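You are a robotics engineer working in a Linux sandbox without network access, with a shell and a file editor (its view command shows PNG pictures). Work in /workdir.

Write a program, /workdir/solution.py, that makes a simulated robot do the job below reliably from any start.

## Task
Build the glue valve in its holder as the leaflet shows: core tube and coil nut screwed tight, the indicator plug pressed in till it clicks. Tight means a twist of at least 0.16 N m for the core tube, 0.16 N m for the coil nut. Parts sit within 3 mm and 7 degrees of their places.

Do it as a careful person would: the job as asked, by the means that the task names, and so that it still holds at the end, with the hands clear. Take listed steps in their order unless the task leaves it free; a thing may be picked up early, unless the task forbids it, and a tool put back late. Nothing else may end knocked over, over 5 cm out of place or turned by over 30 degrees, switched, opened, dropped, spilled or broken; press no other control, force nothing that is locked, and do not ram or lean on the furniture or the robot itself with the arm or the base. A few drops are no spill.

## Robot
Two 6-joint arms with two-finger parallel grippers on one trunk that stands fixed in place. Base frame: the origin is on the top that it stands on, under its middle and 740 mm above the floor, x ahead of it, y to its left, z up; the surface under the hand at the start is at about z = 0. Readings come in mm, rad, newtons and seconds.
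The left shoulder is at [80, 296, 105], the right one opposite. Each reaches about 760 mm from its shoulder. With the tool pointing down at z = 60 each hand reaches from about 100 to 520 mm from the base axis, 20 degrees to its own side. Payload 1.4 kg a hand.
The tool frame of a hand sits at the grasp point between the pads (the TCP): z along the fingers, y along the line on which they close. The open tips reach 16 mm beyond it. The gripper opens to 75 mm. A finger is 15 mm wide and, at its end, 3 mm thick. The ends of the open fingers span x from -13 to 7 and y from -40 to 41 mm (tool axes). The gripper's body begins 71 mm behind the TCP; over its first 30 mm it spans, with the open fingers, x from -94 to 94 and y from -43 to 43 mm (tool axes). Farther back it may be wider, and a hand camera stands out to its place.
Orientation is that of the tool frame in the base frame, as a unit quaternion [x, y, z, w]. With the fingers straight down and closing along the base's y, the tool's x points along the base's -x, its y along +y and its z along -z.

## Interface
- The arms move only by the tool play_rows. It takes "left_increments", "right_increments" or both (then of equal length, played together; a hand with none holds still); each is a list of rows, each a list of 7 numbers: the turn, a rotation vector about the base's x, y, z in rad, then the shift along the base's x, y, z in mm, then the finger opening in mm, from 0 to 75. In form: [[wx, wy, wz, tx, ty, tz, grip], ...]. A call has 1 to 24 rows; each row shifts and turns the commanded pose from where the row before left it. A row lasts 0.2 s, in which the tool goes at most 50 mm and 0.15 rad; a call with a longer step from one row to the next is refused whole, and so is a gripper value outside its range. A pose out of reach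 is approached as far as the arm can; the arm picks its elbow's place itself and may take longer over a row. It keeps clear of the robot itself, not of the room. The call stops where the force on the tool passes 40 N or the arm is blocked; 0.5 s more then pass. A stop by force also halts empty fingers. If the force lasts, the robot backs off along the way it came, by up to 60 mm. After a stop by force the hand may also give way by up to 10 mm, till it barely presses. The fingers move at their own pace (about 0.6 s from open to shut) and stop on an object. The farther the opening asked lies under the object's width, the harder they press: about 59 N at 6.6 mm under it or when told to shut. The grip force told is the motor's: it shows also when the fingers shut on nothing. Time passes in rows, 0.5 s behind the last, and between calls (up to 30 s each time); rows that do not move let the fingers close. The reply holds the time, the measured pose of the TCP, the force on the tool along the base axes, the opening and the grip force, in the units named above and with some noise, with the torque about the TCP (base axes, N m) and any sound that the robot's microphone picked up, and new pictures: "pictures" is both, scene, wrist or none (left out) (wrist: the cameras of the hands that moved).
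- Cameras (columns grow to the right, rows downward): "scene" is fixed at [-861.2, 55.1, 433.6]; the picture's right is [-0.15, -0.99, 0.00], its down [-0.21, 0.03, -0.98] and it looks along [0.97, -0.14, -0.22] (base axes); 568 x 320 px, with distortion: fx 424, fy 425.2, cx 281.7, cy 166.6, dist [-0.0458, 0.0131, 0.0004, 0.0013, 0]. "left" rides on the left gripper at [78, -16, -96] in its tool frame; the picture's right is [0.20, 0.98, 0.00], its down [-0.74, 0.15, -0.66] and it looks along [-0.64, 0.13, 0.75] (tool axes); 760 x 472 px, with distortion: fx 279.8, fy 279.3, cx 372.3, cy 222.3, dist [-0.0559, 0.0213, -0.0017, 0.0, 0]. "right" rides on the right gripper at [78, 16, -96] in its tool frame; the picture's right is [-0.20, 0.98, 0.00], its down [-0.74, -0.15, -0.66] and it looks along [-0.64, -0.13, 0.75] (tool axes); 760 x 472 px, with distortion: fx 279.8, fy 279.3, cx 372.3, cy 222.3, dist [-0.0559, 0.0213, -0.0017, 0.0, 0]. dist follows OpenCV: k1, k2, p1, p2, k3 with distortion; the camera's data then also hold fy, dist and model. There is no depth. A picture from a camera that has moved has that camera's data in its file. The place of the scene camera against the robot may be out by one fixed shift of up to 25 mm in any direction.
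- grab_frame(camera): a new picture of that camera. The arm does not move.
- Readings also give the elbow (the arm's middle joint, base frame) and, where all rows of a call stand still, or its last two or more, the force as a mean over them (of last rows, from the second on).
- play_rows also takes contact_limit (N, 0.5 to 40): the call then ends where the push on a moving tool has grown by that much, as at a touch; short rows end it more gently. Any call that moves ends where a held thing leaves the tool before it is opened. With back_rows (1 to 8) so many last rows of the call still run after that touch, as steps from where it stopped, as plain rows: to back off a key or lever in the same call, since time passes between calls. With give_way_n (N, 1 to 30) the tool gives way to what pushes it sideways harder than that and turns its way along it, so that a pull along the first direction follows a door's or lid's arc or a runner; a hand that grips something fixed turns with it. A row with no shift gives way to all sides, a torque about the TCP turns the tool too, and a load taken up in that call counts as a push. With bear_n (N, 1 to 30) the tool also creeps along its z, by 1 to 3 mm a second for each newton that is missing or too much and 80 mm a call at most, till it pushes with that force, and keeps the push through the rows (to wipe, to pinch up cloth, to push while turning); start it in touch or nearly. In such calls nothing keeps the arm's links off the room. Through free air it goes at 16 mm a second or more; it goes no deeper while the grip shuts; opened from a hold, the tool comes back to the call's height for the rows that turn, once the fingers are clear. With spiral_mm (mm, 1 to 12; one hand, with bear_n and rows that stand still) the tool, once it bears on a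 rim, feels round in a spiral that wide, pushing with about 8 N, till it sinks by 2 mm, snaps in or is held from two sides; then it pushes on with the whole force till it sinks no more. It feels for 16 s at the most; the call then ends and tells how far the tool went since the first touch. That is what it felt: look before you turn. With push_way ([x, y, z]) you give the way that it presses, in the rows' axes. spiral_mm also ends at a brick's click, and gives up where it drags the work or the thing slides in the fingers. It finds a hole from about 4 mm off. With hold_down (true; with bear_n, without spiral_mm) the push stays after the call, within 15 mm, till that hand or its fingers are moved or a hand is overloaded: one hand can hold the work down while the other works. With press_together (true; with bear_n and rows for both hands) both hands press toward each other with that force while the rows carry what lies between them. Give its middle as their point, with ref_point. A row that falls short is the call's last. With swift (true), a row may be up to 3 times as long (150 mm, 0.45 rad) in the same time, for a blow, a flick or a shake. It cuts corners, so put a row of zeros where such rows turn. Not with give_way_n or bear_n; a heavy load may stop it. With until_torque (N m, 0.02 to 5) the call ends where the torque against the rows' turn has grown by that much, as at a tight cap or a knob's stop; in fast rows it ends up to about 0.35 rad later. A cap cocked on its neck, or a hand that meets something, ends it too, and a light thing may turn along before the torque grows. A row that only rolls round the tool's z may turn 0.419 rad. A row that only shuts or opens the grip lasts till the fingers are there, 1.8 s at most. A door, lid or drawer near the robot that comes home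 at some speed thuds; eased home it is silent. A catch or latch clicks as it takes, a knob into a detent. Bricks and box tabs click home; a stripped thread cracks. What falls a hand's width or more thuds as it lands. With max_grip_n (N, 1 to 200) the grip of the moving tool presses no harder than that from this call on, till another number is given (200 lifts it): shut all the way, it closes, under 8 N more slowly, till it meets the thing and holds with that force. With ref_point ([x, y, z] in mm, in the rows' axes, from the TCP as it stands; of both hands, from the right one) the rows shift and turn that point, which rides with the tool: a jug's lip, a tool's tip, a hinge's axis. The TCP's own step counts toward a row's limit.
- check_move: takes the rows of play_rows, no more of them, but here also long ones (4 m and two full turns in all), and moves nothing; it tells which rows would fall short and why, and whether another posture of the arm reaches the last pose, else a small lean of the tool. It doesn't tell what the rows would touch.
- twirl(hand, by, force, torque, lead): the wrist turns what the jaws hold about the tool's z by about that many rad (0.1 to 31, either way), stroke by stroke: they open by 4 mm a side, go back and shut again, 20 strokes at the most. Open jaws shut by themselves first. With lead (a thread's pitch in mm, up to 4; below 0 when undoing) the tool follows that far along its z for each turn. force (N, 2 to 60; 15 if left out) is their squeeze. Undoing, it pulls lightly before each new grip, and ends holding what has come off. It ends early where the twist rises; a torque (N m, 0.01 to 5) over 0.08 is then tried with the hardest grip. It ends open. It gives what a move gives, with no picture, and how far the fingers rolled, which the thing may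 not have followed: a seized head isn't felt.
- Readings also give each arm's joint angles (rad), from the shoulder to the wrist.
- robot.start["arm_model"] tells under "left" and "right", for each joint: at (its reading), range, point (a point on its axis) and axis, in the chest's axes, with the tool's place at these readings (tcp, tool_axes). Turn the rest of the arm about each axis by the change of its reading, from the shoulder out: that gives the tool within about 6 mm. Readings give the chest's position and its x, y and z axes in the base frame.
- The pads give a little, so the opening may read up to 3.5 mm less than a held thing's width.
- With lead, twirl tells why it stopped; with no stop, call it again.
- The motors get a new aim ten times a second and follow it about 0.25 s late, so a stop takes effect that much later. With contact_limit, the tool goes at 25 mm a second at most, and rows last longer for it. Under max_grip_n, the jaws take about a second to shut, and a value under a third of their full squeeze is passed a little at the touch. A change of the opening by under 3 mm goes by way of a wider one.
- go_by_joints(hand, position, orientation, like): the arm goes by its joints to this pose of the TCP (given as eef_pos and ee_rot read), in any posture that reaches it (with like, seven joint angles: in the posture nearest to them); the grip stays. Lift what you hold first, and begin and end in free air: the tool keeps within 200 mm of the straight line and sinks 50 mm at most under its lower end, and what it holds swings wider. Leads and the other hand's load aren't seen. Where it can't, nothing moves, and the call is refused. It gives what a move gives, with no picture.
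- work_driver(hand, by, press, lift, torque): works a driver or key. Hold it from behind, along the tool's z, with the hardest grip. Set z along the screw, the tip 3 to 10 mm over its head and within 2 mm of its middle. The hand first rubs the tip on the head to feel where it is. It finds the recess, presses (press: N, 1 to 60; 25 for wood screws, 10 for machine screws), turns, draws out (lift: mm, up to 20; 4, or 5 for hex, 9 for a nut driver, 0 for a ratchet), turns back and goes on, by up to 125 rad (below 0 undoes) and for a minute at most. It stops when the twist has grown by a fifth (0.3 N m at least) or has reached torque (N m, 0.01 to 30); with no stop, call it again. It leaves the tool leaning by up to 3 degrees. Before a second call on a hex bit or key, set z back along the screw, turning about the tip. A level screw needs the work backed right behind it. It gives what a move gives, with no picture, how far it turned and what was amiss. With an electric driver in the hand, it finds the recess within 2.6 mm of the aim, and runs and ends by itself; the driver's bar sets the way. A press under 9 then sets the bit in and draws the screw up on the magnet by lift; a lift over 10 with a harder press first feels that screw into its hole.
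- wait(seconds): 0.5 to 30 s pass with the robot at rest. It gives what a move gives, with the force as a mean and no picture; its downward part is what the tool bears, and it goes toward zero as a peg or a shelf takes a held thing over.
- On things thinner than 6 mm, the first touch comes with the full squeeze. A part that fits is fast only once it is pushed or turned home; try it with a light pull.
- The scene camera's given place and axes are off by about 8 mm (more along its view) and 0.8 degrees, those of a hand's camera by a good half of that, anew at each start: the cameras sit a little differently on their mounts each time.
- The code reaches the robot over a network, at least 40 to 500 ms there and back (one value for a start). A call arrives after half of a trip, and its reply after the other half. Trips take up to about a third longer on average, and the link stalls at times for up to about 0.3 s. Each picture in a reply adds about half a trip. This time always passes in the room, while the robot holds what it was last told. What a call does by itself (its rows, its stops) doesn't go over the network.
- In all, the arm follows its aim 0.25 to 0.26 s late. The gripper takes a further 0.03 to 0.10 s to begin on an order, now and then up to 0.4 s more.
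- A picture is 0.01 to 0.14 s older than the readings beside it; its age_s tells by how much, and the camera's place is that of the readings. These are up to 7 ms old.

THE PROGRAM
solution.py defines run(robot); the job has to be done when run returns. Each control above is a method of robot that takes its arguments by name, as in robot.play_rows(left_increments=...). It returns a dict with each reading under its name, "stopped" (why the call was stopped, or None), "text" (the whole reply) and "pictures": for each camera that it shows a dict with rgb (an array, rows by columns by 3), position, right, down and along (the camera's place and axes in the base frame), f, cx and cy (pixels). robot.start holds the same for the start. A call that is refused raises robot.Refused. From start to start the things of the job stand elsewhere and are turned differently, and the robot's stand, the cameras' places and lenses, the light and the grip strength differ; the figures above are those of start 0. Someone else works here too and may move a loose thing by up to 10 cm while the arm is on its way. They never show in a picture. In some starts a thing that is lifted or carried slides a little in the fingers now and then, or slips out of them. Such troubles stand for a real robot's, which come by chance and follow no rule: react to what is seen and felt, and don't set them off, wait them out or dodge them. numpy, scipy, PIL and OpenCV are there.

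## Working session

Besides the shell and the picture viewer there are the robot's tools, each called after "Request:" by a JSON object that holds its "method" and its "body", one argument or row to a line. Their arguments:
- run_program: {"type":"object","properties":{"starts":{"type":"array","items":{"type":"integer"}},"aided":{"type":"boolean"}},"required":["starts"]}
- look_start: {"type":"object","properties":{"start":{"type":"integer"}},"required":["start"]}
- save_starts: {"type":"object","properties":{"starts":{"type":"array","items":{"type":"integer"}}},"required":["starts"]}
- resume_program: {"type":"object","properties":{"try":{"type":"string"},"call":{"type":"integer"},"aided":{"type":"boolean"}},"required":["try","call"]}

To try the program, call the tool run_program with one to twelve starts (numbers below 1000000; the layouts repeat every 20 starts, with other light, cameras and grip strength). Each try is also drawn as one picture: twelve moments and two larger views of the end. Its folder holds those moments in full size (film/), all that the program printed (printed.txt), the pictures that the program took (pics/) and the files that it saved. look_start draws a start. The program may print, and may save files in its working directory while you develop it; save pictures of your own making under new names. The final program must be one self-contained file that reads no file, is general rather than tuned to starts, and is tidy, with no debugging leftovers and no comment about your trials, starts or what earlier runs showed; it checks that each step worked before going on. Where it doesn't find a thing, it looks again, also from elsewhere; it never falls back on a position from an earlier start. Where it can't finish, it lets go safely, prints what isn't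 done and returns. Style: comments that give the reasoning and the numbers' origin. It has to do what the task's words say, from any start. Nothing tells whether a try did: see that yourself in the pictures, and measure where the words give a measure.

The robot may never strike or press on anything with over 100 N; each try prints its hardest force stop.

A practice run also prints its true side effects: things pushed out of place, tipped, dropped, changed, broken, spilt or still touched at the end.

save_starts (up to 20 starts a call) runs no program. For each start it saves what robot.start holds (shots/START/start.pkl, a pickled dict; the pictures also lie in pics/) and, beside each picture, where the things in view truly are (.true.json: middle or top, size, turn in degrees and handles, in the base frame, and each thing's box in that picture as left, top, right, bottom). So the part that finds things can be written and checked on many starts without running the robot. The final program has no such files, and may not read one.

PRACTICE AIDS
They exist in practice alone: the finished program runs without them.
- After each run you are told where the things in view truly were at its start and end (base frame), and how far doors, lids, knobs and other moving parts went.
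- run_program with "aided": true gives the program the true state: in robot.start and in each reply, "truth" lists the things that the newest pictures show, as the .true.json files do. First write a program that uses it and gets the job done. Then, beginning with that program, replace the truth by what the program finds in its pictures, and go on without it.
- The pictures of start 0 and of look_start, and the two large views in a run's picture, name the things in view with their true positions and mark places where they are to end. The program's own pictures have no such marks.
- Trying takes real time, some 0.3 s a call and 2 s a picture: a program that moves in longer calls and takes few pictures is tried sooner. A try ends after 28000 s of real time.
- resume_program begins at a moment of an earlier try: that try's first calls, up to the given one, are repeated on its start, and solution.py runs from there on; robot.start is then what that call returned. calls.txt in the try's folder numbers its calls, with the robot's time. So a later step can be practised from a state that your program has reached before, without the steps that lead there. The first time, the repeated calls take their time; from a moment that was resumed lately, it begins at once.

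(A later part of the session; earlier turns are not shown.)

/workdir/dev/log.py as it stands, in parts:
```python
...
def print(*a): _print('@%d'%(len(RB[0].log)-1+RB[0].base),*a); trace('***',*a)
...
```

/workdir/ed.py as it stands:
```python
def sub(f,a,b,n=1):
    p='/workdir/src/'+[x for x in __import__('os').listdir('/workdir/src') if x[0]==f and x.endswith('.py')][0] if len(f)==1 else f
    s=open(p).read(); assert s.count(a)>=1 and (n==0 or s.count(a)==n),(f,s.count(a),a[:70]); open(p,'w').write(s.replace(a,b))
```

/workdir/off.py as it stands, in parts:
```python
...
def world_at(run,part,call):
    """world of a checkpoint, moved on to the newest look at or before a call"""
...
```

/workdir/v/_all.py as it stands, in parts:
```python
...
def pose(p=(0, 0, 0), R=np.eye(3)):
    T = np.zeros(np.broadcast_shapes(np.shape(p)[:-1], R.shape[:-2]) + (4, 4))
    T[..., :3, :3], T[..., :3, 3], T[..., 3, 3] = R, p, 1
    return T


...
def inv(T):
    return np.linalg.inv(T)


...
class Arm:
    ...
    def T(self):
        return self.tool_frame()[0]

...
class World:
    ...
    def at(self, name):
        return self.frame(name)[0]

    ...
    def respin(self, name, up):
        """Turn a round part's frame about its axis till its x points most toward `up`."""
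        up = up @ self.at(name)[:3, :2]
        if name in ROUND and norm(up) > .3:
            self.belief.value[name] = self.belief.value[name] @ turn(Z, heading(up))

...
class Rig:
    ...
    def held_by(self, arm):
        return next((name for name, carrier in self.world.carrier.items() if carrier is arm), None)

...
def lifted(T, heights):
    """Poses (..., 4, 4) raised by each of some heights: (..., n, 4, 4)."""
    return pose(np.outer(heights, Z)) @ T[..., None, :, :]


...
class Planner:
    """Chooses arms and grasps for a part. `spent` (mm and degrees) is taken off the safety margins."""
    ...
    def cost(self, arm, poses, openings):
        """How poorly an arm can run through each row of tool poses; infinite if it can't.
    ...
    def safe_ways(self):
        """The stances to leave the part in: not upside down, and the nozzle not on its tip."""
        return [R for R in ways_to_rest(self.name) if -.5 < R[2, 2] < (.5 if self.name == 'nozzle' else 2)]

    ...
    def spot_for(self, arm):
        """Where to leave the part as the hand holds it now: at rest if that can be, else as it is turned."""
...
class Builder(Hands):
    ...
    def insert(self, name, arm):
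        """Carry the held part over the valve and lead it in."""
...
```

```bash
cd /workdir; cat src/g_world.py; cat dev/log.py dev/common.py dev/e2.py dev/e4.py; cat off.py
```

```text
# ---------------------------------------------------------------- the bench as it is seen

def tints(rgb):
    """log(red / green), log(blue / green) and log(green) of each pixel."""
    r, g, b = np.log(cv2.GaussianBlur(rgb.astype(np.float32), (0, 0), .7) + 6).transpose(2, 0, 1)
    return np.dstack([r - g, b - g, g])


def wood_among(tint, usual, within):
    return np.median(np.vstack([tint[(abs(tint - usual) < within).all(-1)], usual]), axis=0)


class Shot(View):
    """A hand camera's picture, with the stance of the arm that took it."""

    def __init__(self, picture, arm):
        self.arm, self.stance = arm, (arm.q, arm.play)
        self.hand, self.seen = hand_model(round(arm.opening)), {}
        super().__init__(picture, np.eye(4))
        self.refresh()

    def refresh(self):
        self.frame = self.arm.camera_frame(*self.stance)
        self.T = self.frame[0]
        self.own_hand = self.hand, self.arm.tool_frame(*self.stance)[0]

    def paints(self):
        """The paint of each pixel.

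        Told by its tints less the wood's own in this picture: so taken, they hardly change with
        the light or the colour cast. In one camera the wood's hue stays within 0.03 and 0.05.
        """
        tint = tints(self.rgb)
        hand = cv2.dilate(self.coarse_cast([self.own_hand]), np.ones((7, 7))) > 0
        red, blue, light = (tint - wood_among(tint[~hand], self.arm.wood, (.06, .1, .6))).transpose(2, 0, 1)
        rules = {HIDDEN: hand,
                 BLUE: (red < -.35) & (blue > .5),
                 RED: (red > .1) & (red + .5 * blue > .2),
                 BRASS: (blue < -.25) & (light > -1.3),
                 BLACK: light + np.minimum(red - blue, 0) < -1.15,
                 GREY: blue - red > .17}
        return np.select(list(rules.values()), list(rules), WOOD).astype(np.uint8)


class World:
    """The arms and the things, as far as they have been seen."""

    def __init__(self, start):
        self.belief = Belief({**Arm.blocks('right'), **Arm.blocks('left'), **dict.fromkeys(MODELS, 6)})
        self.arms = {name: Arm(name, start, self.belief) for name in HANDS}
        self.lost = {}                  # for each thing that has to be looked for: where it was last
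        self.shots = []                 # the pictures that were taken to look round
        self.clutter = np.full((71, 141), 999.)
        self.carrier = {}               # for each known thing: the arm that holds it, or None
        self.chance = np.random.default_rng(0)      # so that a second try differs from the first

    def other(self, arm):
        return next(other for other in self.arms.values() if other is not arm)

    def frame(self, name):
        if name not in self.carrier:
            raise Trouble('it is not known where the %s is' % name)
        arm = self.carrier[name]
        return self.belief.frame(name, arm.tool_frame() if arm else self.belief.ground())

    def at(self, name):
        return self.frame(name)[0]

    def last_seen(self, name):
        return self.lost[name] if name in self.lost else self.at(name)

    def placed(self, but=()):
        return [(MODELS[name], self.at(name)) for name in self.carrier if name not in but] + [MOUNTS]

    def set_down(self, name, T, cov, tie=None):
        self.carrier[name] = None
        self.lost.pop(name, None)
        self.belief.put(name, T, cov, tie)

    def lose(self, name):
        if name in self.carrier:
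            self.lost[name] = self.at(name)
            del self.carrier[name]

    def is_gone(self, shot, name):
        """Whether a picture shows bare wood, and none of its edges, where a thing should be."""
        if name in shot.seen and shot.seen[name].quality > .4:
            return False
        middle = middle_of(name)[0]
        points = apply(self.at(name), middle + .7 * (part_points(name)[:, :3] - middle))
        shown = shot.shows(points, self.hiding(shot, but=[name]))
        return shown.mean() > .7 and np.mean(label_at(shot.paints, shot.pixels(points[None, shown])) == WOOD) > .9

    def wood_at(self, spots, paints=lambda shot: shot.paints):
        """For spots on the bench, the pictures' vote: from 1 (all show wood) to -1 (all show something else)."""
        votes = []
        for shot in self.shots:
            shot.refresh()
            paint = label_at(paints(shot), shot.pixels(np.insert(spots.astype(float), 2, 0, -1)))
            votes.append(np.select([paint == WOOD, paint != HIDDEN], [1, -1], 0))
        return np.sum(votes, 0) / np.maximum(np.count_nonzero(votes, 0), 1)

    def map_clutter(self):
        """For the bench in cells of 10 mm: how far it is to the next thing that is none of the job's."""
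        spots = 10 * np.mgrid[-70:71, 0:71].T[..., ::-1]
        apart = gap_to(self.placed(), spots[..., None, :] @ np.eye(2, 4) + [0, 0, 5, 0]) > 20
        strange = apart & (self.wood_at(spots, self.unexplained) < -.5)
        strange = cv2.morphologyEx(np.uint8(strange), cv2.MORPH_OPEN, np.ones((3, 3)))
        self.clutter = 10 * cv2.distanceTransform(1 - strange, cv2.DIST_L2, 5) - 5

    def gap_to_clutter(self, balls):
        """Such things are taken to be 75 mm high."""
        x, y = np.moveaxis(np.rint(balls[..., :2] / 10 + [0, 70]).clip(0, [70, 140]).astype(int), -1, 0)
        return (np.maximum(self.clutter[x, y], balls[..., 2] - 75) - balls[..., 3]).min(-1)

    def looseness(self, name, T):
        """How far a thing that was just found may be from its stance: on the holder's plate it may lean."""
        middle = apply(T, middle_of(name)[0])
        points = moved_balls(T, part_points(name))[None]
        leans = name in PARTS and gap_to([(MODELS['holder'], self.at('holder'))], points) < 6
        cov = spread((5, 5, 5), (10, 10, 10)) if leans else spread((5, 5, .1), (.1, .1, 10))
        return carry(T[:3, 3] - middle) @ cov @ carry(T[:3, 3] - middle).T

    def unexplained(self, shot, name=None):
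        """A picture's paints, less what the known things (but one) account for."""
        shot.refresh()
        drawn, paints = shot.coarse_cast(self.placed(but=[name])), shot.paints.copy()
        near = lambda mask, pixels: cv2.dilate(mask.astype(np.uint8), np.ones((2 * pixels + 1,) * 2)) > 0
        for paint, seen in *zip(*[(BLUE, BRASS, GREY, BLACK, RED)] * 2), (MIRROR, GREY), (MIRROR, BRASS):
            paints[near(drawn == paint, 3) & (paints == seen)] = HIDDEN
        paints[np.where(paints == WOOD, drawn > 0, near(drawn == HIDDEN, 10))] = HIDDEN
        return paints

    def may_have_turned(self, name, degrees):
        """Allow for an unseen turn of a part about its own axis."""
        axes = twice(self.belief.value[name])
        self.belief.loosen(name, axes @ spread(0, (0, 0, degrees)) @ axes.T)

    def respin(self, name, up):
        """Turn a round part's frame about its axis till its x points most toward `up`."""
        up = up @ self.at(name)[:3, :2]
        if name in ROUND and norm(up) > .3:
            self.belief.value[name] = self.belief.value[name] @ turn(Z, heading(up))

    def hiding(self, shot, but=()):
        """All that may hide a thing in a picture."""
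        other = self.other(shot.arm)
        return [shot.own_hand, (hand_model(round(other.opening)), other.T), *self.placed(but)]

    def fit(self, shot, name, extra=0.):
        """Look for a known thing where it should be; `extra` widens the search."""
        shot.refresh()
        frame, hiding = self.frame(name), self.hiding(shot, but=[name])
        T, cov = frame[0], self.belief.cov(against(frame, shot.frame)) + self.blur(shot, name, frame[0]) + extra
        return Fit(shot, MODELS[name], T, cov, hiding)

    def slip(self, name):
        """How a held part may slide and turn between the pads (covariance in the tool's axes)."""
        held = self.belief.value[name]
        down = self.carrier[name].T[2, :3] * [1, 0, 1]
        cov = spread((2, .03, 2), (.1, 5, .1))
        cov[:3, :3] += 3 ** 2 * np.outer(down, down)
        return carry(held[:3, 3] - PAD) @ cov @ carry(held[:3, 3] - PAD).T

    @staticmethod
    def blur(shot, name, T):
        """What no number of edge points removes: a fifth of a pixel, and 0.2 mm in the model's size."""
        corners = corners_of(MODELS[name])
        lever, size = T[:3, :3] @ corners.mean(0), np.sort(np.ptp(corners, axis=0))[1] / 2
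        sight = T[:3, 3] + lever - shot.eye
        cov = spread(.2 * norm(sight) / shot.K[0, 0], .2 + np.degrees(.1 / size))
        cov[:3, :3] += (.2 / size) ** 2 * np.outer(sight, sight)
        return carry(-lever) @ cov @ carry(-lever).T

    def absorb(self, shot, name, fit):
        frame = self.frame(name)
        damp = inv(np.eye(6) + fit.info @ self.blur(shot, name, frame[0]))
        self.belief.learn(against(frame, shot.frame), damp @ fit.info, damp @ fit.pull)
        shot.refresh()

    def refit(self, shot, name, fit, guesses):
        """The fit of a held part, or a clearly better one: slid down by some mm, and with `slip` scaled.

        Edges behind the part can lend a wrong fit up to 1.2 / sqrt(count) more quality.
        """
        tool, held, slip = shot.arm.T, self.belief.value[name], self.slip(name)
        best = max(1.3 * fit.quality, fit.quality + 1.4 / np.sqrt(max(fit.count, 25)), .38), fit, held, 0
        for mm, scale in guesses:
            self.belief.value[name] = moved = pose(-mm * unit(tool[2, :3] * [1, 0, 1])) @ held
            slid = self.fit(shot, name, scale * twice(tool) @ slip @ twice(tool).T)
            merit = slid.quality - max(slid.surprise - 2, 0) / 20
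            if slid.count >= 25 and merit > best[0]:
                best = merit, slid, moved, scale
        _, fit, self.belief.value[name], scale = best
        self.belief.loosen(name, scale * slip)
        return fit

    def track(self, shot, names=None):
        """Fit the known things, the surest first. Leaves each one's quality in shot.seen."""
        doubt = {name: self.belief.cov(against(self.frame(name), shot.frame))[:3, :3].trace() for name in self.carrier}
        for name in sorted(names or doubt, key=lambda name: (name != 'holder', doubt[name])):
            if name == 'leaflet' or name != 'holder' and norm(self.at(name)[:3, 3] - shot.eye) > 380:
                continue
            fit = self.fit(shot, name)
            if self.carrier[name] is shot.arm:
                fit = self.refit(shot, name, fit, [(0, 1)])
                # In the valve too little of a part shows to tell a far slip from chance.
                if fit.quality < .4 and not (at_valve(self, name) and depth_of(self, name) > STEPS[name].clear + 5):
                    fit = self.refit(shot, name, fit, [(6, 1), (12, 1), (18, 1), (0, 9)])
            if fit.count >= 20:
                shot.seen[name] = fit
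                if fit.quality > .35 and fit.surprise < 5:
                    self.absorb(shot, name, fit)

    def review(self, shots, names):
        """Track things in earlier pictures; in each, the arm had a rest error of its own."""
        for shot in shots:
            self.belief.fade((shot.arm.name, 'rest'), 0, np.diag(REST_SD ** 2))
            self.track(shot, names)
            self.belief.fade((shot.arm.name, 'rest'), 0, np.diag(REST_SD ** 2))

    def attach(self, name, arm):
        """From now on a thing goes with this arm's tool, or (None) stays on the bench."""
        frame, parent = self.frame(name), arm.tool_frame() if arm else self.belief.ground()
        self.belief.put(name, inv(parent[0]) @ frame[0], np.zeros((6, 6)), twice(parent[0]).T @ against(frame, parent))
        self.carrier[name] = arm

    def grasped(self, name, arm):
        """The fingers have shut: that moves a part to their middle and its axis into their plane."""
        self.attach(name, arm)
        held = self.belief.value[name]
        if abs(held[1, 2]) > .7:            # from end to end
            return self.belief.loosen(name, spread(1, 2))
        lever = held[:3, 2] * (held[:3, 2] @ (PAD - held[:3, 3]))
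        self.belief.loosen(name, carry(-lever) @ spread((.25, 1, .25), (2, 1, 2)) @ carry(-lever).T)
        A = np.array([carry(lever)[1] / .2, np.r_[0, 0, 0, np.cross(held[:3, 2], Y)] / (.5 * DEG)])
        miss = -np.array([(held[1, 3] + lever[1]) / .2, held[1, 2] / (.5 * DEG)])
        self.belief.learn(np.eye(len(self.belief.P))[self.belief.rows[name]], A.T @ A, A.T @ miss)

    def learn_camera(self, arm, pictures):
        """From pictures of the bench: the wood's tints, and the camera's place by the two fingertips.

        The brightest value of each pixel over several pictures leaves the dark fingers on a
        clean ground. The end of a finger, as it shows, is 6.5 mm ahead of the TCP, 1.6 mm
        outside its pad and 16 mm along the tool.
        """
        arm.wood = np.median([wood_among(tints(p['rgb']), (.15, -.3, 5), (.14, .2, .6)) for p in pictures], axis=0)
        key = arm.name, 'camera'
        given = self.belief.value[key]
        view = View({**pictures[0], 'rgb': np.max([p['rgb'] for p in pictures], axis=0)}, given)
        tips = np.array([[6.5, s * (arm.opening / 2 + 1.6), 16] for s in (1, -1)])
        seen = [finger_end(view.lab[..., 0], *uv) for uv in view.pixels(tips).astype(int)]
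        tips, seen, normals = np.repeat(tips, 2, 0), np.repeat(seen, 2, 0), np.tile(np.eye(2), (2, 1))
        G = np.eye(len(self.belief.P))[self.belief.rows[key]]
        change = np.zeros(6)
        for _ in range(4):
            view.T = nudge(given, change)
            A = -view.sensitivity(tips, normals, view.eye) / .3         # good to 0.3 pixels
            pull = A.T @ (((seen - view.pixels(tips)) * normals).sum(1) / .3 + A @ change)
            change = np.linalg.solve(A.T @ A + inv(self.belief.cov(G)), pull)
        self.belief.learn(G, A.T @ A, pull)


def finger_end(lightness, u, v, zoom=6):
    """The highest pixel of the dark wedge that comes into the patch round (u, v) from below."""
    patch = cv2.resize(lightness[v - 45:v + 60, u - 50:u + 50], None, fx=zoom, fy=zoom, interpolation=cv2.INTER_CUBIC)
    level = (np.percentile(patch[-10 * zoom:], 3) + np.median(patch)) / 2
    for _ in range(2):
        labels = cv2.connectedComponents((patch < level).astype(np.uint8))[1]
        rows, columns = np.nonzero(labels == np.bincount(labels[-5 * zoom:].ravel(), minlength=2)[1:].argmax() + 1)
        y = rows.min()
        x = columns[rows < y + 2.5 * zoom].mean()
        near = patch[max(y - 5 * zoom, 0):y + 10 * zoom, max(int(x) - 8 * zoom, 0):int(x) + 8 * zoom]
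        level = np.percentile(near, [3, 70]).mean()
    return np.array([u - 50, v - 45]) + (np.array([x, y]) + .5) / zoom - .5
import pickle, time, os, traceback, sys
np.set_printoptions(suppress=True,precision=2,linewidth=170); cv2.setNumThreads(1)
_tr=open('trace.txt','w',buffering=1); _print=print
def trace(*a): _print(*a,file=_tr)
def print(*a): _print('@%d'%(len(RB[0].log)-1+RB[0].base),*a); trace('***',*a)
RB=[None]
class Logged:
    def __init__(s,robot): RB[0]=s; s._r=robot; s.start=robot.start; s.Refused=robot.Refused; s.log=[dict(call='start',args={},rep=robot.start,h=None,tag=None)]; s.t0=time.time(); s.c0=time.process_time(); s.truth={}; s.base=0
    def __getattr__(s,k):
        def f(**a):
            assert len(s.log)<LIMIT[0],'call limit'; rep=getattr(s._r,k)(**a); lite=dict(rep)
            lite['pictures']={h:{**p,'rgb':cv2.imencode('.jpg',p['rgb'],[1,97,cv2.IMWRITE_JPEG_SAMPLING_FACTOR,0x111111])[1]} for h,p in rep.get('pictures',{}).items()}
            s.log.append(dict(call=k,args=a,rep=lite,h=a.get('camera'),tag=TAG[0]))
            for t in rep.get('truth') or []: s.truth[SHORT.get(t['name'],t['name'])]=t
            if rep['stopped'] or 'short' in rep['text'] or 'hear' in rep['text']: print('!',k,rep['stopped'],[l[:160] for l in rep['text'].split('\n') if 'short' in l or 'hear' in l])
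            return rep
        return f
    def save(s): pickle.dump(s.log,open('log.pkl','wb')); print('real',round(time.time()-s.t0),'cpu',round(time.process_time()-s.c0),'sim',s.log[-1]['rep']['time_s'])
TAG=['']; LIMIT=[1700]
SHORT={'valve body':'body','brass nozzle':'nozzle','armature needle':'needle','return spring':'spring','core tube':'tube','round coil':'coil','coil nut':'nut','indicator plug':'plug','valve parts block':'rack'}
MMD=np.array([1,1,1,DEG,DEG,DEG])
import sys
def truth_pose(t):
    n=SHORT.get(t['name'],t['name']); c=np.array(t['centre']); R=turn(Z,t['yaw']+180*(n=='coil')); off={'body':7.3,'coil':13.5}.get(n,0)
    if t['tilt']>45: return pose(c)@R@turn(X,90)@pose((0,0,-t['size'][2]/2))
    return pose(c)@R@pose((-off,0,-t['size'][2]/2))
def draw(view,things,hiding=(),pad=14,size=400,text=None,gamma=.75,centre=None,mm=45):
    U=[view.outline(m,T,[t for j,t in enumerate(things) if j!=i]+list(hiding),3.5)[1] for i,(m,T) in enumerate(things)]
    c=view.pixels(centre).clip(-500,1500); r=int(mm*280/norm(centre-view.eye)); k=size/(2*r); lo=c.astype(int)-r
    M=np.array([[k,0,(.5-lo[0])*k-.5],[0,k,(.5-lo[1])*k-.5]])
    im=cv2.warpAffine(np.ascontiguousarray(view.rgb[:,:,::-1]),M,(size,size),flags=cv2.INTER_CUBIC); im=(255*(im/255.)**gamma).astype(np.uint8)
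    for uu,c in zip(U,[(0,255,0),(255,0,255),(0,255,255),(255,255,0),(0,0,255)]*4):
        for p in (uu-lo+.5)*k-.5:
            if 0<=min(p) and max(p)<size: cv2.circle(im,(int(round(p[0]*4)),int(round(p[1]*4))),3,c,-1,cv2.LINE_AA,2)
    im=cv2.rotate(im,cv2.ROTATE_180)
    if text: cv2.putText(im,str(text),(3,15),0,.5,(0,0,0),3); cv2.putText(im,str(text),(3,15),0,.5,(255,255,255),1)
    return im
def now(g): return len(g.robot.log)-1+g.robot.base
def show(g,shot,name,text=''):
    W=g.world; n=now(g); os.makedirs('o',exist_ok=True)
    if name not in W.carrier:
        trace(n,text,'(no %s)'%name)
        if name in W.lost: cv2.imwrite(f'o/{n:04d}.jpg',draw(shot,W.placed(),W.hiding(shot)[:2],centre=W.lost[name][:3,3],text=f'{n} {shot.arm.name[0]} lost {name} {text}'))
        return
    c=apply(W.at(name),corners_of(MODELS[name]).mean(0))
    cv2.imwrite(f'o/{n:04d}.jpg',draw(shot,W.placed(),W.hiding(shot)[:2],centre=c,text=f'{n} {shot.arm.name[0]} {name} {text}'))
    T,G=W.frame(name); st=STEPS.get(name); t=g.robot.truth.get(name); fresh=any(SHORT.get(x['name'])==name for x in g.reply.get('truth') or []); rel=''; mate=None
    if st:
        p=apply(T,st.nose*Z); M,GM=W.frame(st.mate); m=apply(M,st.mouth); d=(p-m)@W.at('holder')[:3,:3]
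        if norm(d[:2])<40: mate=st.mate; rel=f'xy {d[:2]} depth {-d[2]:.1f} sd {np.sqrt(W.belief.cov((carry(p-T[:3,3])@G-carry(p-M[:3,3])@GM)[:3]).diagonal())}'
    trace(n,shot.arm.name[0],text,name,' '.join(f'{k[:3]}={v.quality:.2f}/{v.surprise:.1f}' for k,v in shot.seen.items() if k in(name,'holder',mate)),'|',rel,f'z {T[2,3]:.1f} tilt {angle_between(T[:3,2],Z):.1f}',*(('| true',[int(x) for x in t['centre']],'foot',int(t['foot_top_z'][0]),'tilt',t['tilt'],'yaw',int(t['yaw'])) if fresh else ()))
    g.robot.log[-1]['world']=(dict(W.belief.value),{k:v and v.name for k,v in W.carrier.items()},shot.T,shot.own_hand[1],text,name)
_look=Rig.look
def look(g,arm,*a,**k):
    shot=_look(g,arm,*a,**k); f=sys._getframe(1)
    while f.f_code.co_name in('look','<lambda>','<listcomp>','<genexpr>'): f=f.f_back
    show(g,shot,TAG[0] or 'holder',f.f_code.co_name); return shot
Rig.look=look
def checkpoint(g,tag):
    n=now(g); W=g.world
    if not os.path.exists('shots.pkl'): pickle.dump([(x.arm.name,x.stance,dict(rgb=x.rgb,f=x.K[0,0],fy=x.K[1,1],cx=x.K[0,2],cy=x.K[1,2])) for x in W.shots],open('shots.pkl','wb'))
    pickle.dump((n,W.belief.value,W.belief.P,{k:v and v.name for k,v in W.carrier.items()},{h:{k:v for k,v in a.__dict__.items() if k not in('belief','links')} for h,a in W.arms.items()},{k:v for k,v in W.__dict__.items() if k not in('belief','arms','carrier','shots')}),open(f'ck_{tag}.pkl','wb'))
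    trace('CHECKPOINT',tag,n)
def restore(R,path):
    d=os.path.dirname(path); n,value,P,car,arms,rest=pickle.load(open(path,'rb')); st=R.start; R.start=pickle.load(open(d+'/first.pkl','rb'))
    if hasattr(R,'log'): pickle.dump(R.start,open('first.pkl','wb'))
    g=Job(R); R.start=st; R.base=n; W=g.world; g.reply=st; g.fixed={x for x in('tube','nut','plug') if PARTS.index(x)<(PARTS+('check',)).index(path.split('ck_')[1][:-4])}
    W.belief.value.update(value); W.belief.P=P; W.carrier={k:v and W.arms[v] for k,v in car.items()}; W.__dict__.update(rest)
    for h,(q,play),p in pickle.load(open(d+'/shots.pkl','rb')): a=W.arms[h]; a.q,a.play,a.opening=q,play,75; W.shots.append(Shot(p,a))
    for h,x in arms.items(): W.arms[h].__dict__.update(x)
    return g
_assemble=Job.assemble
def assemble(g,name):
    TAG[0]=name; checkpoint(g,name); _assemble(g,name); t=g.robot.truth.get(name)
    trace('*** ok',name,now(g),*((t['foot_top_z'][0],t['tilt']) if t else ()))
Job.assemble=assemble
_plan=Planner.plan
def plan(p,*a):
    m=_plan(p,*a); G=m.grasp.tool; T=p.world.at(p.name)
    (trace if m.spot is None else print)('plan',p.name,round(m.cost,1),m.arm.name,'lean',np.copysign(angle_between(G[:3,2],-Z),-G[2,0]).round(),'at',T[:3,3].round(),None if m.spot is None else m.spot[:3,3].round()); return m
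Planner.plan=plan
_best=Finder.best
def best(f):
    b=_best(f); t=RB[0].truth.get(f.name); trace('find',f.name,len(f.shots),b and (round(b.merit,2),b.views,apply(b.T,f.middle).round(),b.T[2,2].round(1)),t and (t['centre'],t['tilt'])); return b
Finder.best=best
_lookout=Hands.lookout
def lookout(g,points,*a,**k):
    sh=_lookout(g,points,*a,**k); trace('lookout',points.mean(0).round(),sh and (sh.arm.name,sh.eye.round())); return sh
Hands.lookout=lookout
_pulse=Rig.pulse
def pulse(g,arm,wanted):
    q,aim,kick=arm.q.copy(),arm.aim.copy(),arm.kick.copy(); _pulse(g,arm,wanted); g.robot.log[-1]['pulse']=(arm.name,q,aim,kick,wanted,arm.q.copy(),arm.aim.copy())
Rig.pulse=pulse
_play=Rig.play
def play(g,arm,aims,**k):
    q,aim=arm.q.copy(),arm.aim.copy(); r=_play(g,arm,aims,**k); g.robot.log[-1]['play']=(arm.name,q,aim,np.array(aims),arm.q.copy(),g.held_by(arm),sys._getframe(1).f_code.co_name); return r
Rig.play=play
_stroke=Builder.stroke
def stroke(g,arm,name,poses):
    R=[]
    try:
        for r in _stroke(g,arm,name,poses): R.append(r); yield r
    finally: trace('stroke',now(g),arm.name[0],np.round(R,2),arm.opening,g.reply[arm.name+'_grasp_force'])
Builder.stroke=stroke
_check=Job.check
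def check(g):
    checkpoint(g,'check'); _check(g); trace('final',*[(n,round(g.depth(n),1),round((g.yaw(n)+90)%180-90,1)) for n in('body','coil','nut','plug')])
    print(*['%s %d/%d/%d'%(n[:3],t['foot_top_z'][0],t['tilt'],t['yaw']) for n in PARTS if (t:=g.robot.truth.get(n))])
Job.check=check
_Rinit=Rig.__init__
def Rinit(g,robot): _Rinit(g,robot); g.setbacks=g.setbacks[:2]
Rig.__init__=Rinit
_run=run
def run(robot):
    R=Logged(robot); pickle.dump(R.start,open('first.pkl','wb'))
    try: _run(R)
    except Exception: print(traceback.format_exc()[-900:])
    R.save()
def run(robot):
    R=Logged(robot)
    for line in open('/workdir/dev/resume.txt').read().strip().split('\n'):
        path,last=line.split(); f=pickle.load(open(os.path.dirname(path)+'/first.pkl','rb'))
        L=pickle.load(open(os.path.dirname(path)+'/log.pkl','rb'))
        if any(abs(e['rep']['time_s']-R.start['time_s'])<3 and norm(np.subtract(e['rep']['left_eef_pos'],R.start['left_eef_pos']))+norm(np.subtract(e['rep']['right_eef_pos'],R.start['right_eef_pos']))<1.5 for e in L): break
    L=None; print(path)
    try:
        g=restore(R,path); first=path.split('ck_')[1][:-4]
        for a in g.world.arms.values(): a.read(R.start); a.grip=a.opening; g.realign(a)
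        g.world.lose(first)
        for name in PARTS[PARTS.index(first):PARTS.index(last)+1]: g.assemble(name)
        if last=='plug': g.check()
    except Exception: print(traceback.format_exc()[-900:])
    R.save()
from rp import *
def world_from(path):
    d=os.path.dirname(path); n,value,P,car,arms,rest=pickle.load(open(path,'rb')); W=World(pickle.load(open(d+'/first.pkl','rb')))
    W.belief.value.update(value); W.belief.P=P; W.carrier={k:v and W.arms[v] for k,v in car.items()}; W.__dict__.update(rest)
    for h,x in arms.items(): W.arms[h].__dict__.update(x)
    for h,(q,play),p in pickle.load(open(d+'/shots.pkl','rb')): a=W.arms[h]; a.q,a.play,a.opening=q,play,75; W.shots.append(Shot(p,a))
    for h,x in arms.items(): W.arms[h].__dict__.update(x)
    return W
def desc(m):
    G=m.grasp.tool
    return '%.1f %s lean %.0f h %.1f w %.0f'%(m.cost,m.arm.name[0],np.copysign(angle_between(G[:3,2],-Z),-G[2,0]),apply(G,PAD)[2],m.grasp.width)+('' if m.spot is None else ' -> %s z%.0f'%(m.spot[:2,3].round(),m.spot[2,2]))
def world_at(run,part,call):
    """world of a checkpoint, moved on to the newest look at or before a call"""
    W=world_from(f'runs/{run}/ck_{part}.pkl'); L=pickle.load(open(f'runs/{run}/log.pkl','rb')); base=0
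    for n in range(call,0,-1):
        if 'world' in L[n]: break
    value,car=L[n]['world'][:2]; W.belief.value.update(value); W.carrier={k:v and W.arms[v] for k,v in car.items()}
    for a in W.arms.values(): a.read(L[call]['rep'])
    g=Job.__new__(Job); g.world=W; return g,W
```

```bash
cd /workdir; grep -n -E '\*\*\*' runs/046_start76/trace.txt | head -30; cat > a30.py <<'E'
from off import *
import sys
g,W=world_at('046_start76','needle',int(sys.argv[1]))
arm=[a for a in W.arms.values() if g.held_by(a)][0]
print(arm.name,arm.opening,arm.T.round(2),W.belief.value['needle'].round(2),W.at('needle').round(2))
P=Planner(W,'needle'); W.respin('needle',-arm.T[:3,2]); held=W.belief.value['needle']
for R in *P.safe_ways(), pose(R=W.at('needle')[:3,:3]):
    spots=np.array(P.spots([R]))
    for h in (0,4,8,16,30):
        c=P.cost(arm,lifted(spots@inv(held),np.array((1,14,30))+h),arm.opening+9)
        print(R[2,2].round(2),h,np.isfinite(c).sum(),c.min())
E
```

```text
12:*** plan body 7.6 right lean 15.0 at [429. -26.  -0.] [191.  64.   0.]
32:*** ok body 125 26.0 0
52:*** ok nozzle 179 14.0 0
54:*** plan needle 14.1 right lean 105.0 at [ 371. -115.    6.] [215. -84.   6.]
71:*** needle: the left hand would have to swing too far so close to things
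73:*** needle: no place to put the needle down
75:*** needle: no place to put the needle down
77:*** needle: no place to put the needle down
79:*** needle: no place to put the needle down
81:*** needle: no place to put the needle down
83:*** needle: no place to put the needle down
85:*** needle: no place to put the needle down
87:*** needle: no place to put the needle down
89:*** needle: no place to put the needle down
91:*** needle: no place to put the needle down
92:*** Not done: needle, spring, tube, coil, nut, plug (the needle is not in place)
94:*** real 793 cpu 97 sim 491.0
```

```bash
cd /workdir; sed -n 54,76p runs/046_start76/trace.txt | cut -c1-200; N=$(sed -n 72p runs/046_start76/trace.txt | cut -d' ' -f1); python3 a30.py $N
```

```text
*** plan needle 14.1 right lean 105.0 at [ 371. -115.    6.] [215. -84.   6.]
186 r expect needle hol=0.69/1.2 nee=0.50/2.0 |  z 6.3 tilt 90.0 | true [375, -85, 6] foot 0 tilt 90 yaw 179
189 r expect needle hol=0.74/1.4 nee=0.59/1.5 |  z 6.3 tilt 90.0 | true [375, -85, 6] foot 0 tilt 90 yaw 179
196 r expect needle hol=0.73/1.8 nee=0.56/1.0 |  z 6.3 tilt 90.0 | true [375, -85, 6] foot 0 tilt 90 yaw 179
198 r seize needle hol=0.63/0.9 nee=0.52/0.8 |  z 6.6 tilt 90.5 | true [375, -85, 7] foot 0 tilt 90 yaw 180
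200 r expect needle hol=0.65/1.0 nee=0.49/1.0 |  z 38.1 tilt 90.7 | true [375, -84, 38] foot 31 tilt 90 yaw -180
204 r put_down needle hol=0.59/2.5 nee=0.55/0.8 |  z 19.0 tilt 90.4 | true [205, -57, 17] foot 11 tilt 90 yaw -164
208 r put_down needle hol=0.56/2.0 nee=0.57/0.6 |  z 7.9 tilt 90.2 | true [207, -58, 6] foot 0 tilt 89 yaw -165
212 r put_down needle hol=0.61/1.3 nee=0.59/1.2 |  z 7.9 tilt 90.9 | true [205, -58, 6] foot -2 tilt 90 yaw -165
plan needle 8.3 left lean -52.0 at [212. -86.   8.] None
220 l expect needle hol=0.67/2.1 nee=0.49/1.1 |  z 7.4 tilt 90.8 | true [205, -58, 6] foot -2 tilt 90 yaw -165
223 l expect needle hol=0.61/0.8 nee=0.52/1.0 |  z 7.0 tilt 90.4 | true [205, -58, 6] foot -2 tilt 90 yaw -165
226 l expect needle hol=0.59/1.4 nee=0.51/0.5 |  z 6.7 tilt 90.2 | true [205, -58, 6] foot -2 tilt 90 yaw -165
232 l seize needle hol=0.62/0.9 nee=0.45/0.5 |  z 6.5 tilt 89.8 | true [205, -58, 6] foot -2 tilt 90 yaw -165
234 l expect needle hol=0.63/1.0 nee=0.48/0.3 |  z 36.6 tilt 89.6 | true [205, -58, 37] foot 28 tilt 90 yaw -165
238 l expect needle hol=0.69/1.9 nee=0.53/0.2 bod=0.62/0.9 | xy [ 1.4  -0.95] depth -28.6 sd [0.38 0.3  0.79] z 74.4 tilt 0.6 | true [324, 28, 97] foot 73 tilt 0 yaw 103
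245 l hover needle hol=0.67/1.2 nee=0.59/3.7 bod=0.57/0.8 | xy [-2.38  4.93] depth -5.1 sd [0.74 0.43 2.71] z 51.2 tilt 12.3 | true [325, 29, 71] foot 47 tilt 1 yaw 102
*** needle: the left hand would have to swing too far so close to things
248 l recover needle hol=0.70/1.5 bod=0.58/0.5 nee=0.52/1.8 | xy [-2.01  5.76] depth -30.0 sd [0.71 0.44 2.39] z 76.1 tilt 13.1 | true [325, 28, 98] foot 74 tilt 1 yaw 102
*** needle: no place to put the needle down
250 l recover needle hol=0.71/1.2 bod=0.57/0.3 nee=0.53/1.2 | xy [-2.29  5.94] depth -56.9 sd [0.76 0.53 2.25] z 103.1 tilt 13.3 | true [325, 28, 125] foot 101 tilt 1 yaw 102
*** needle: no place to put the needle down
252 l recover needle hol=0.67/1.4 bod=0.68/0.9 nee=0.51/1.4 | xy [-4.15  5.65] depth -82.2 sd [0.88 0.61 2.13] z 128.3 tilt 12.7 | true [324, 31, 152] foot 127 tilt 6 yaw 102
left 11.5 [[  0.51   0.56   0.65 317.99]
 [  0.35  -0.83   0.44  18.4 ]
 [  0.79   0.    -0.62 112.18]
 [  0.     0.     0.     1.  ]] [[ -0.77   0.12   0.63 -14.76]
 [  0.17   0.98   0.02   0.12]
 [ -0.61   0.13  -0.78  38.55]
 [  0.     0.     0.     1.  ]] [[ -0.69   0.7   -0.17 335.59]
 [ -0.69  -0.71  -0.14  30.14]
 [ -0.22   0.02   0.97  76.74]
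 [  0.     0.     0.     1.  ]]
0.0 0 0 inf
0.0 4 0 inf
0.0 8 37 7.001037203265366
0.0 16 40 1.2781193905870831
0.0 30 44 0.6230812195060547
0.97 0 0 inf
0.97 4 0 inf
0.97 8 0 inf
0.97 16 2 3.9197047824153284
0.97 30 2 1.9181566041194706
```

```bash
cd /workdir; cat > /tmp/e.py <<'E'
import sys; sys.path.insert(0,'/workdir')
from ed import sub
sub('k','''        """Where to leave the part as the hand holds it now: at rest if that can be, else as it is turned."""
        self.world.respin(self.name, -arm.T[:3, 2])
        held = self.world.belief.value[self.name]
        for R in *self.safe_ways(), pose(R=self.world.at(self.name)[:3, :3]):
            spots = np.array(self.spots([R]))
''','''        """Where to leave the part as the hand holds it now: at rest if that can be, else as it is turned.

        If the fingers would meet the bench first, it is let go as little above it as they allow.
        """
        self.world.respin(self.name, -arm.T[:3, 2])
        held, as_turned = self.world.belief.value[self.name], pose(R=self.world.at(self.name)[:3, :3])
        for height, R in itertools.product((0, 5, 10, 20, 30), [*self.safe_ways(), as_turned]):
            spots = pose(height * Z) @ np.array(self.spots([R]))
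''')
sub('n','''            if held or height < (130 if gap < 15 else 60):
''','''            if height < (130 if held or gap < 15 else 60):      # above the valve, or else above any loose part
''')
E
python3 /tmp/e.py; awk 'length>120 {print FILENAME": "FNR}' src/*.py; cat rp.py | head -20; cat > a31.py <<'E'
from off import *
import sys
g,W=world_at('046_start76','needle',248)
arm=[a for a in W.arms.values() if g.held_by(a)][0]
print(Planner(W,'needle').spot_for(arm).round(2))
E
python3 a31.py
```

```text
from lib import *
import os
SHORT={'valve body':'body','brass nozzle':'nozzle','armature needle':'needle','return spring':'spring','core tube':'tube','round coil':'coil','coil nut':'nut','indicator plug':'plug','valve parts block':'rack'}
def truth_pose(t):
    n=SHORT.get(t['name'],t['name']); c=np.array(t['centre']); R=turn(Z,t['yaw']+180*(n=='coil')); off={'body':7.3,'coil':13.5}.get(n,0)
    if t['tilt']>45: return pose(c)@R@turn(X,t['tilt'])@pose((0,0,-t['size'][2]/2))
    return pose(c)@R@pose((-off,0,-t['size'][2]/2))
def shots_of(s):
    L=survey(s); W=World(L[0]['rep']); shots=[]; P={h:[] for h in HANDS}; TR={}
    for e in L:
        for t in e['rep'].get('truth') or []: TR.setdefault(SHORT.get(t['name'],t['name']),t)
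    for e in L[1:]:
        r=e['rep']
        if 'left_eef_pos' not in r: continue
        for a in W.arms.values(): a.read(r)
        for h,p in r.get('pictures',{}).items():
            if h in HANDS and W.arms[h].opening>70 and len(P[h])<6: P[h].append(p); shots.append(Shot(p,W.arms[h]))
    for h in HANDS: W.learn_camera(W.arms[h],P[h])
    return W,shots,TR
if __name__=='__main__':
[[  0.     0.96  -0.27 202.83]
 [ -0.     0.27   0.96 -99.14]
 [  1.     0.     0.    16.35]
 [  0.     0.     0.     1.  ]]
```

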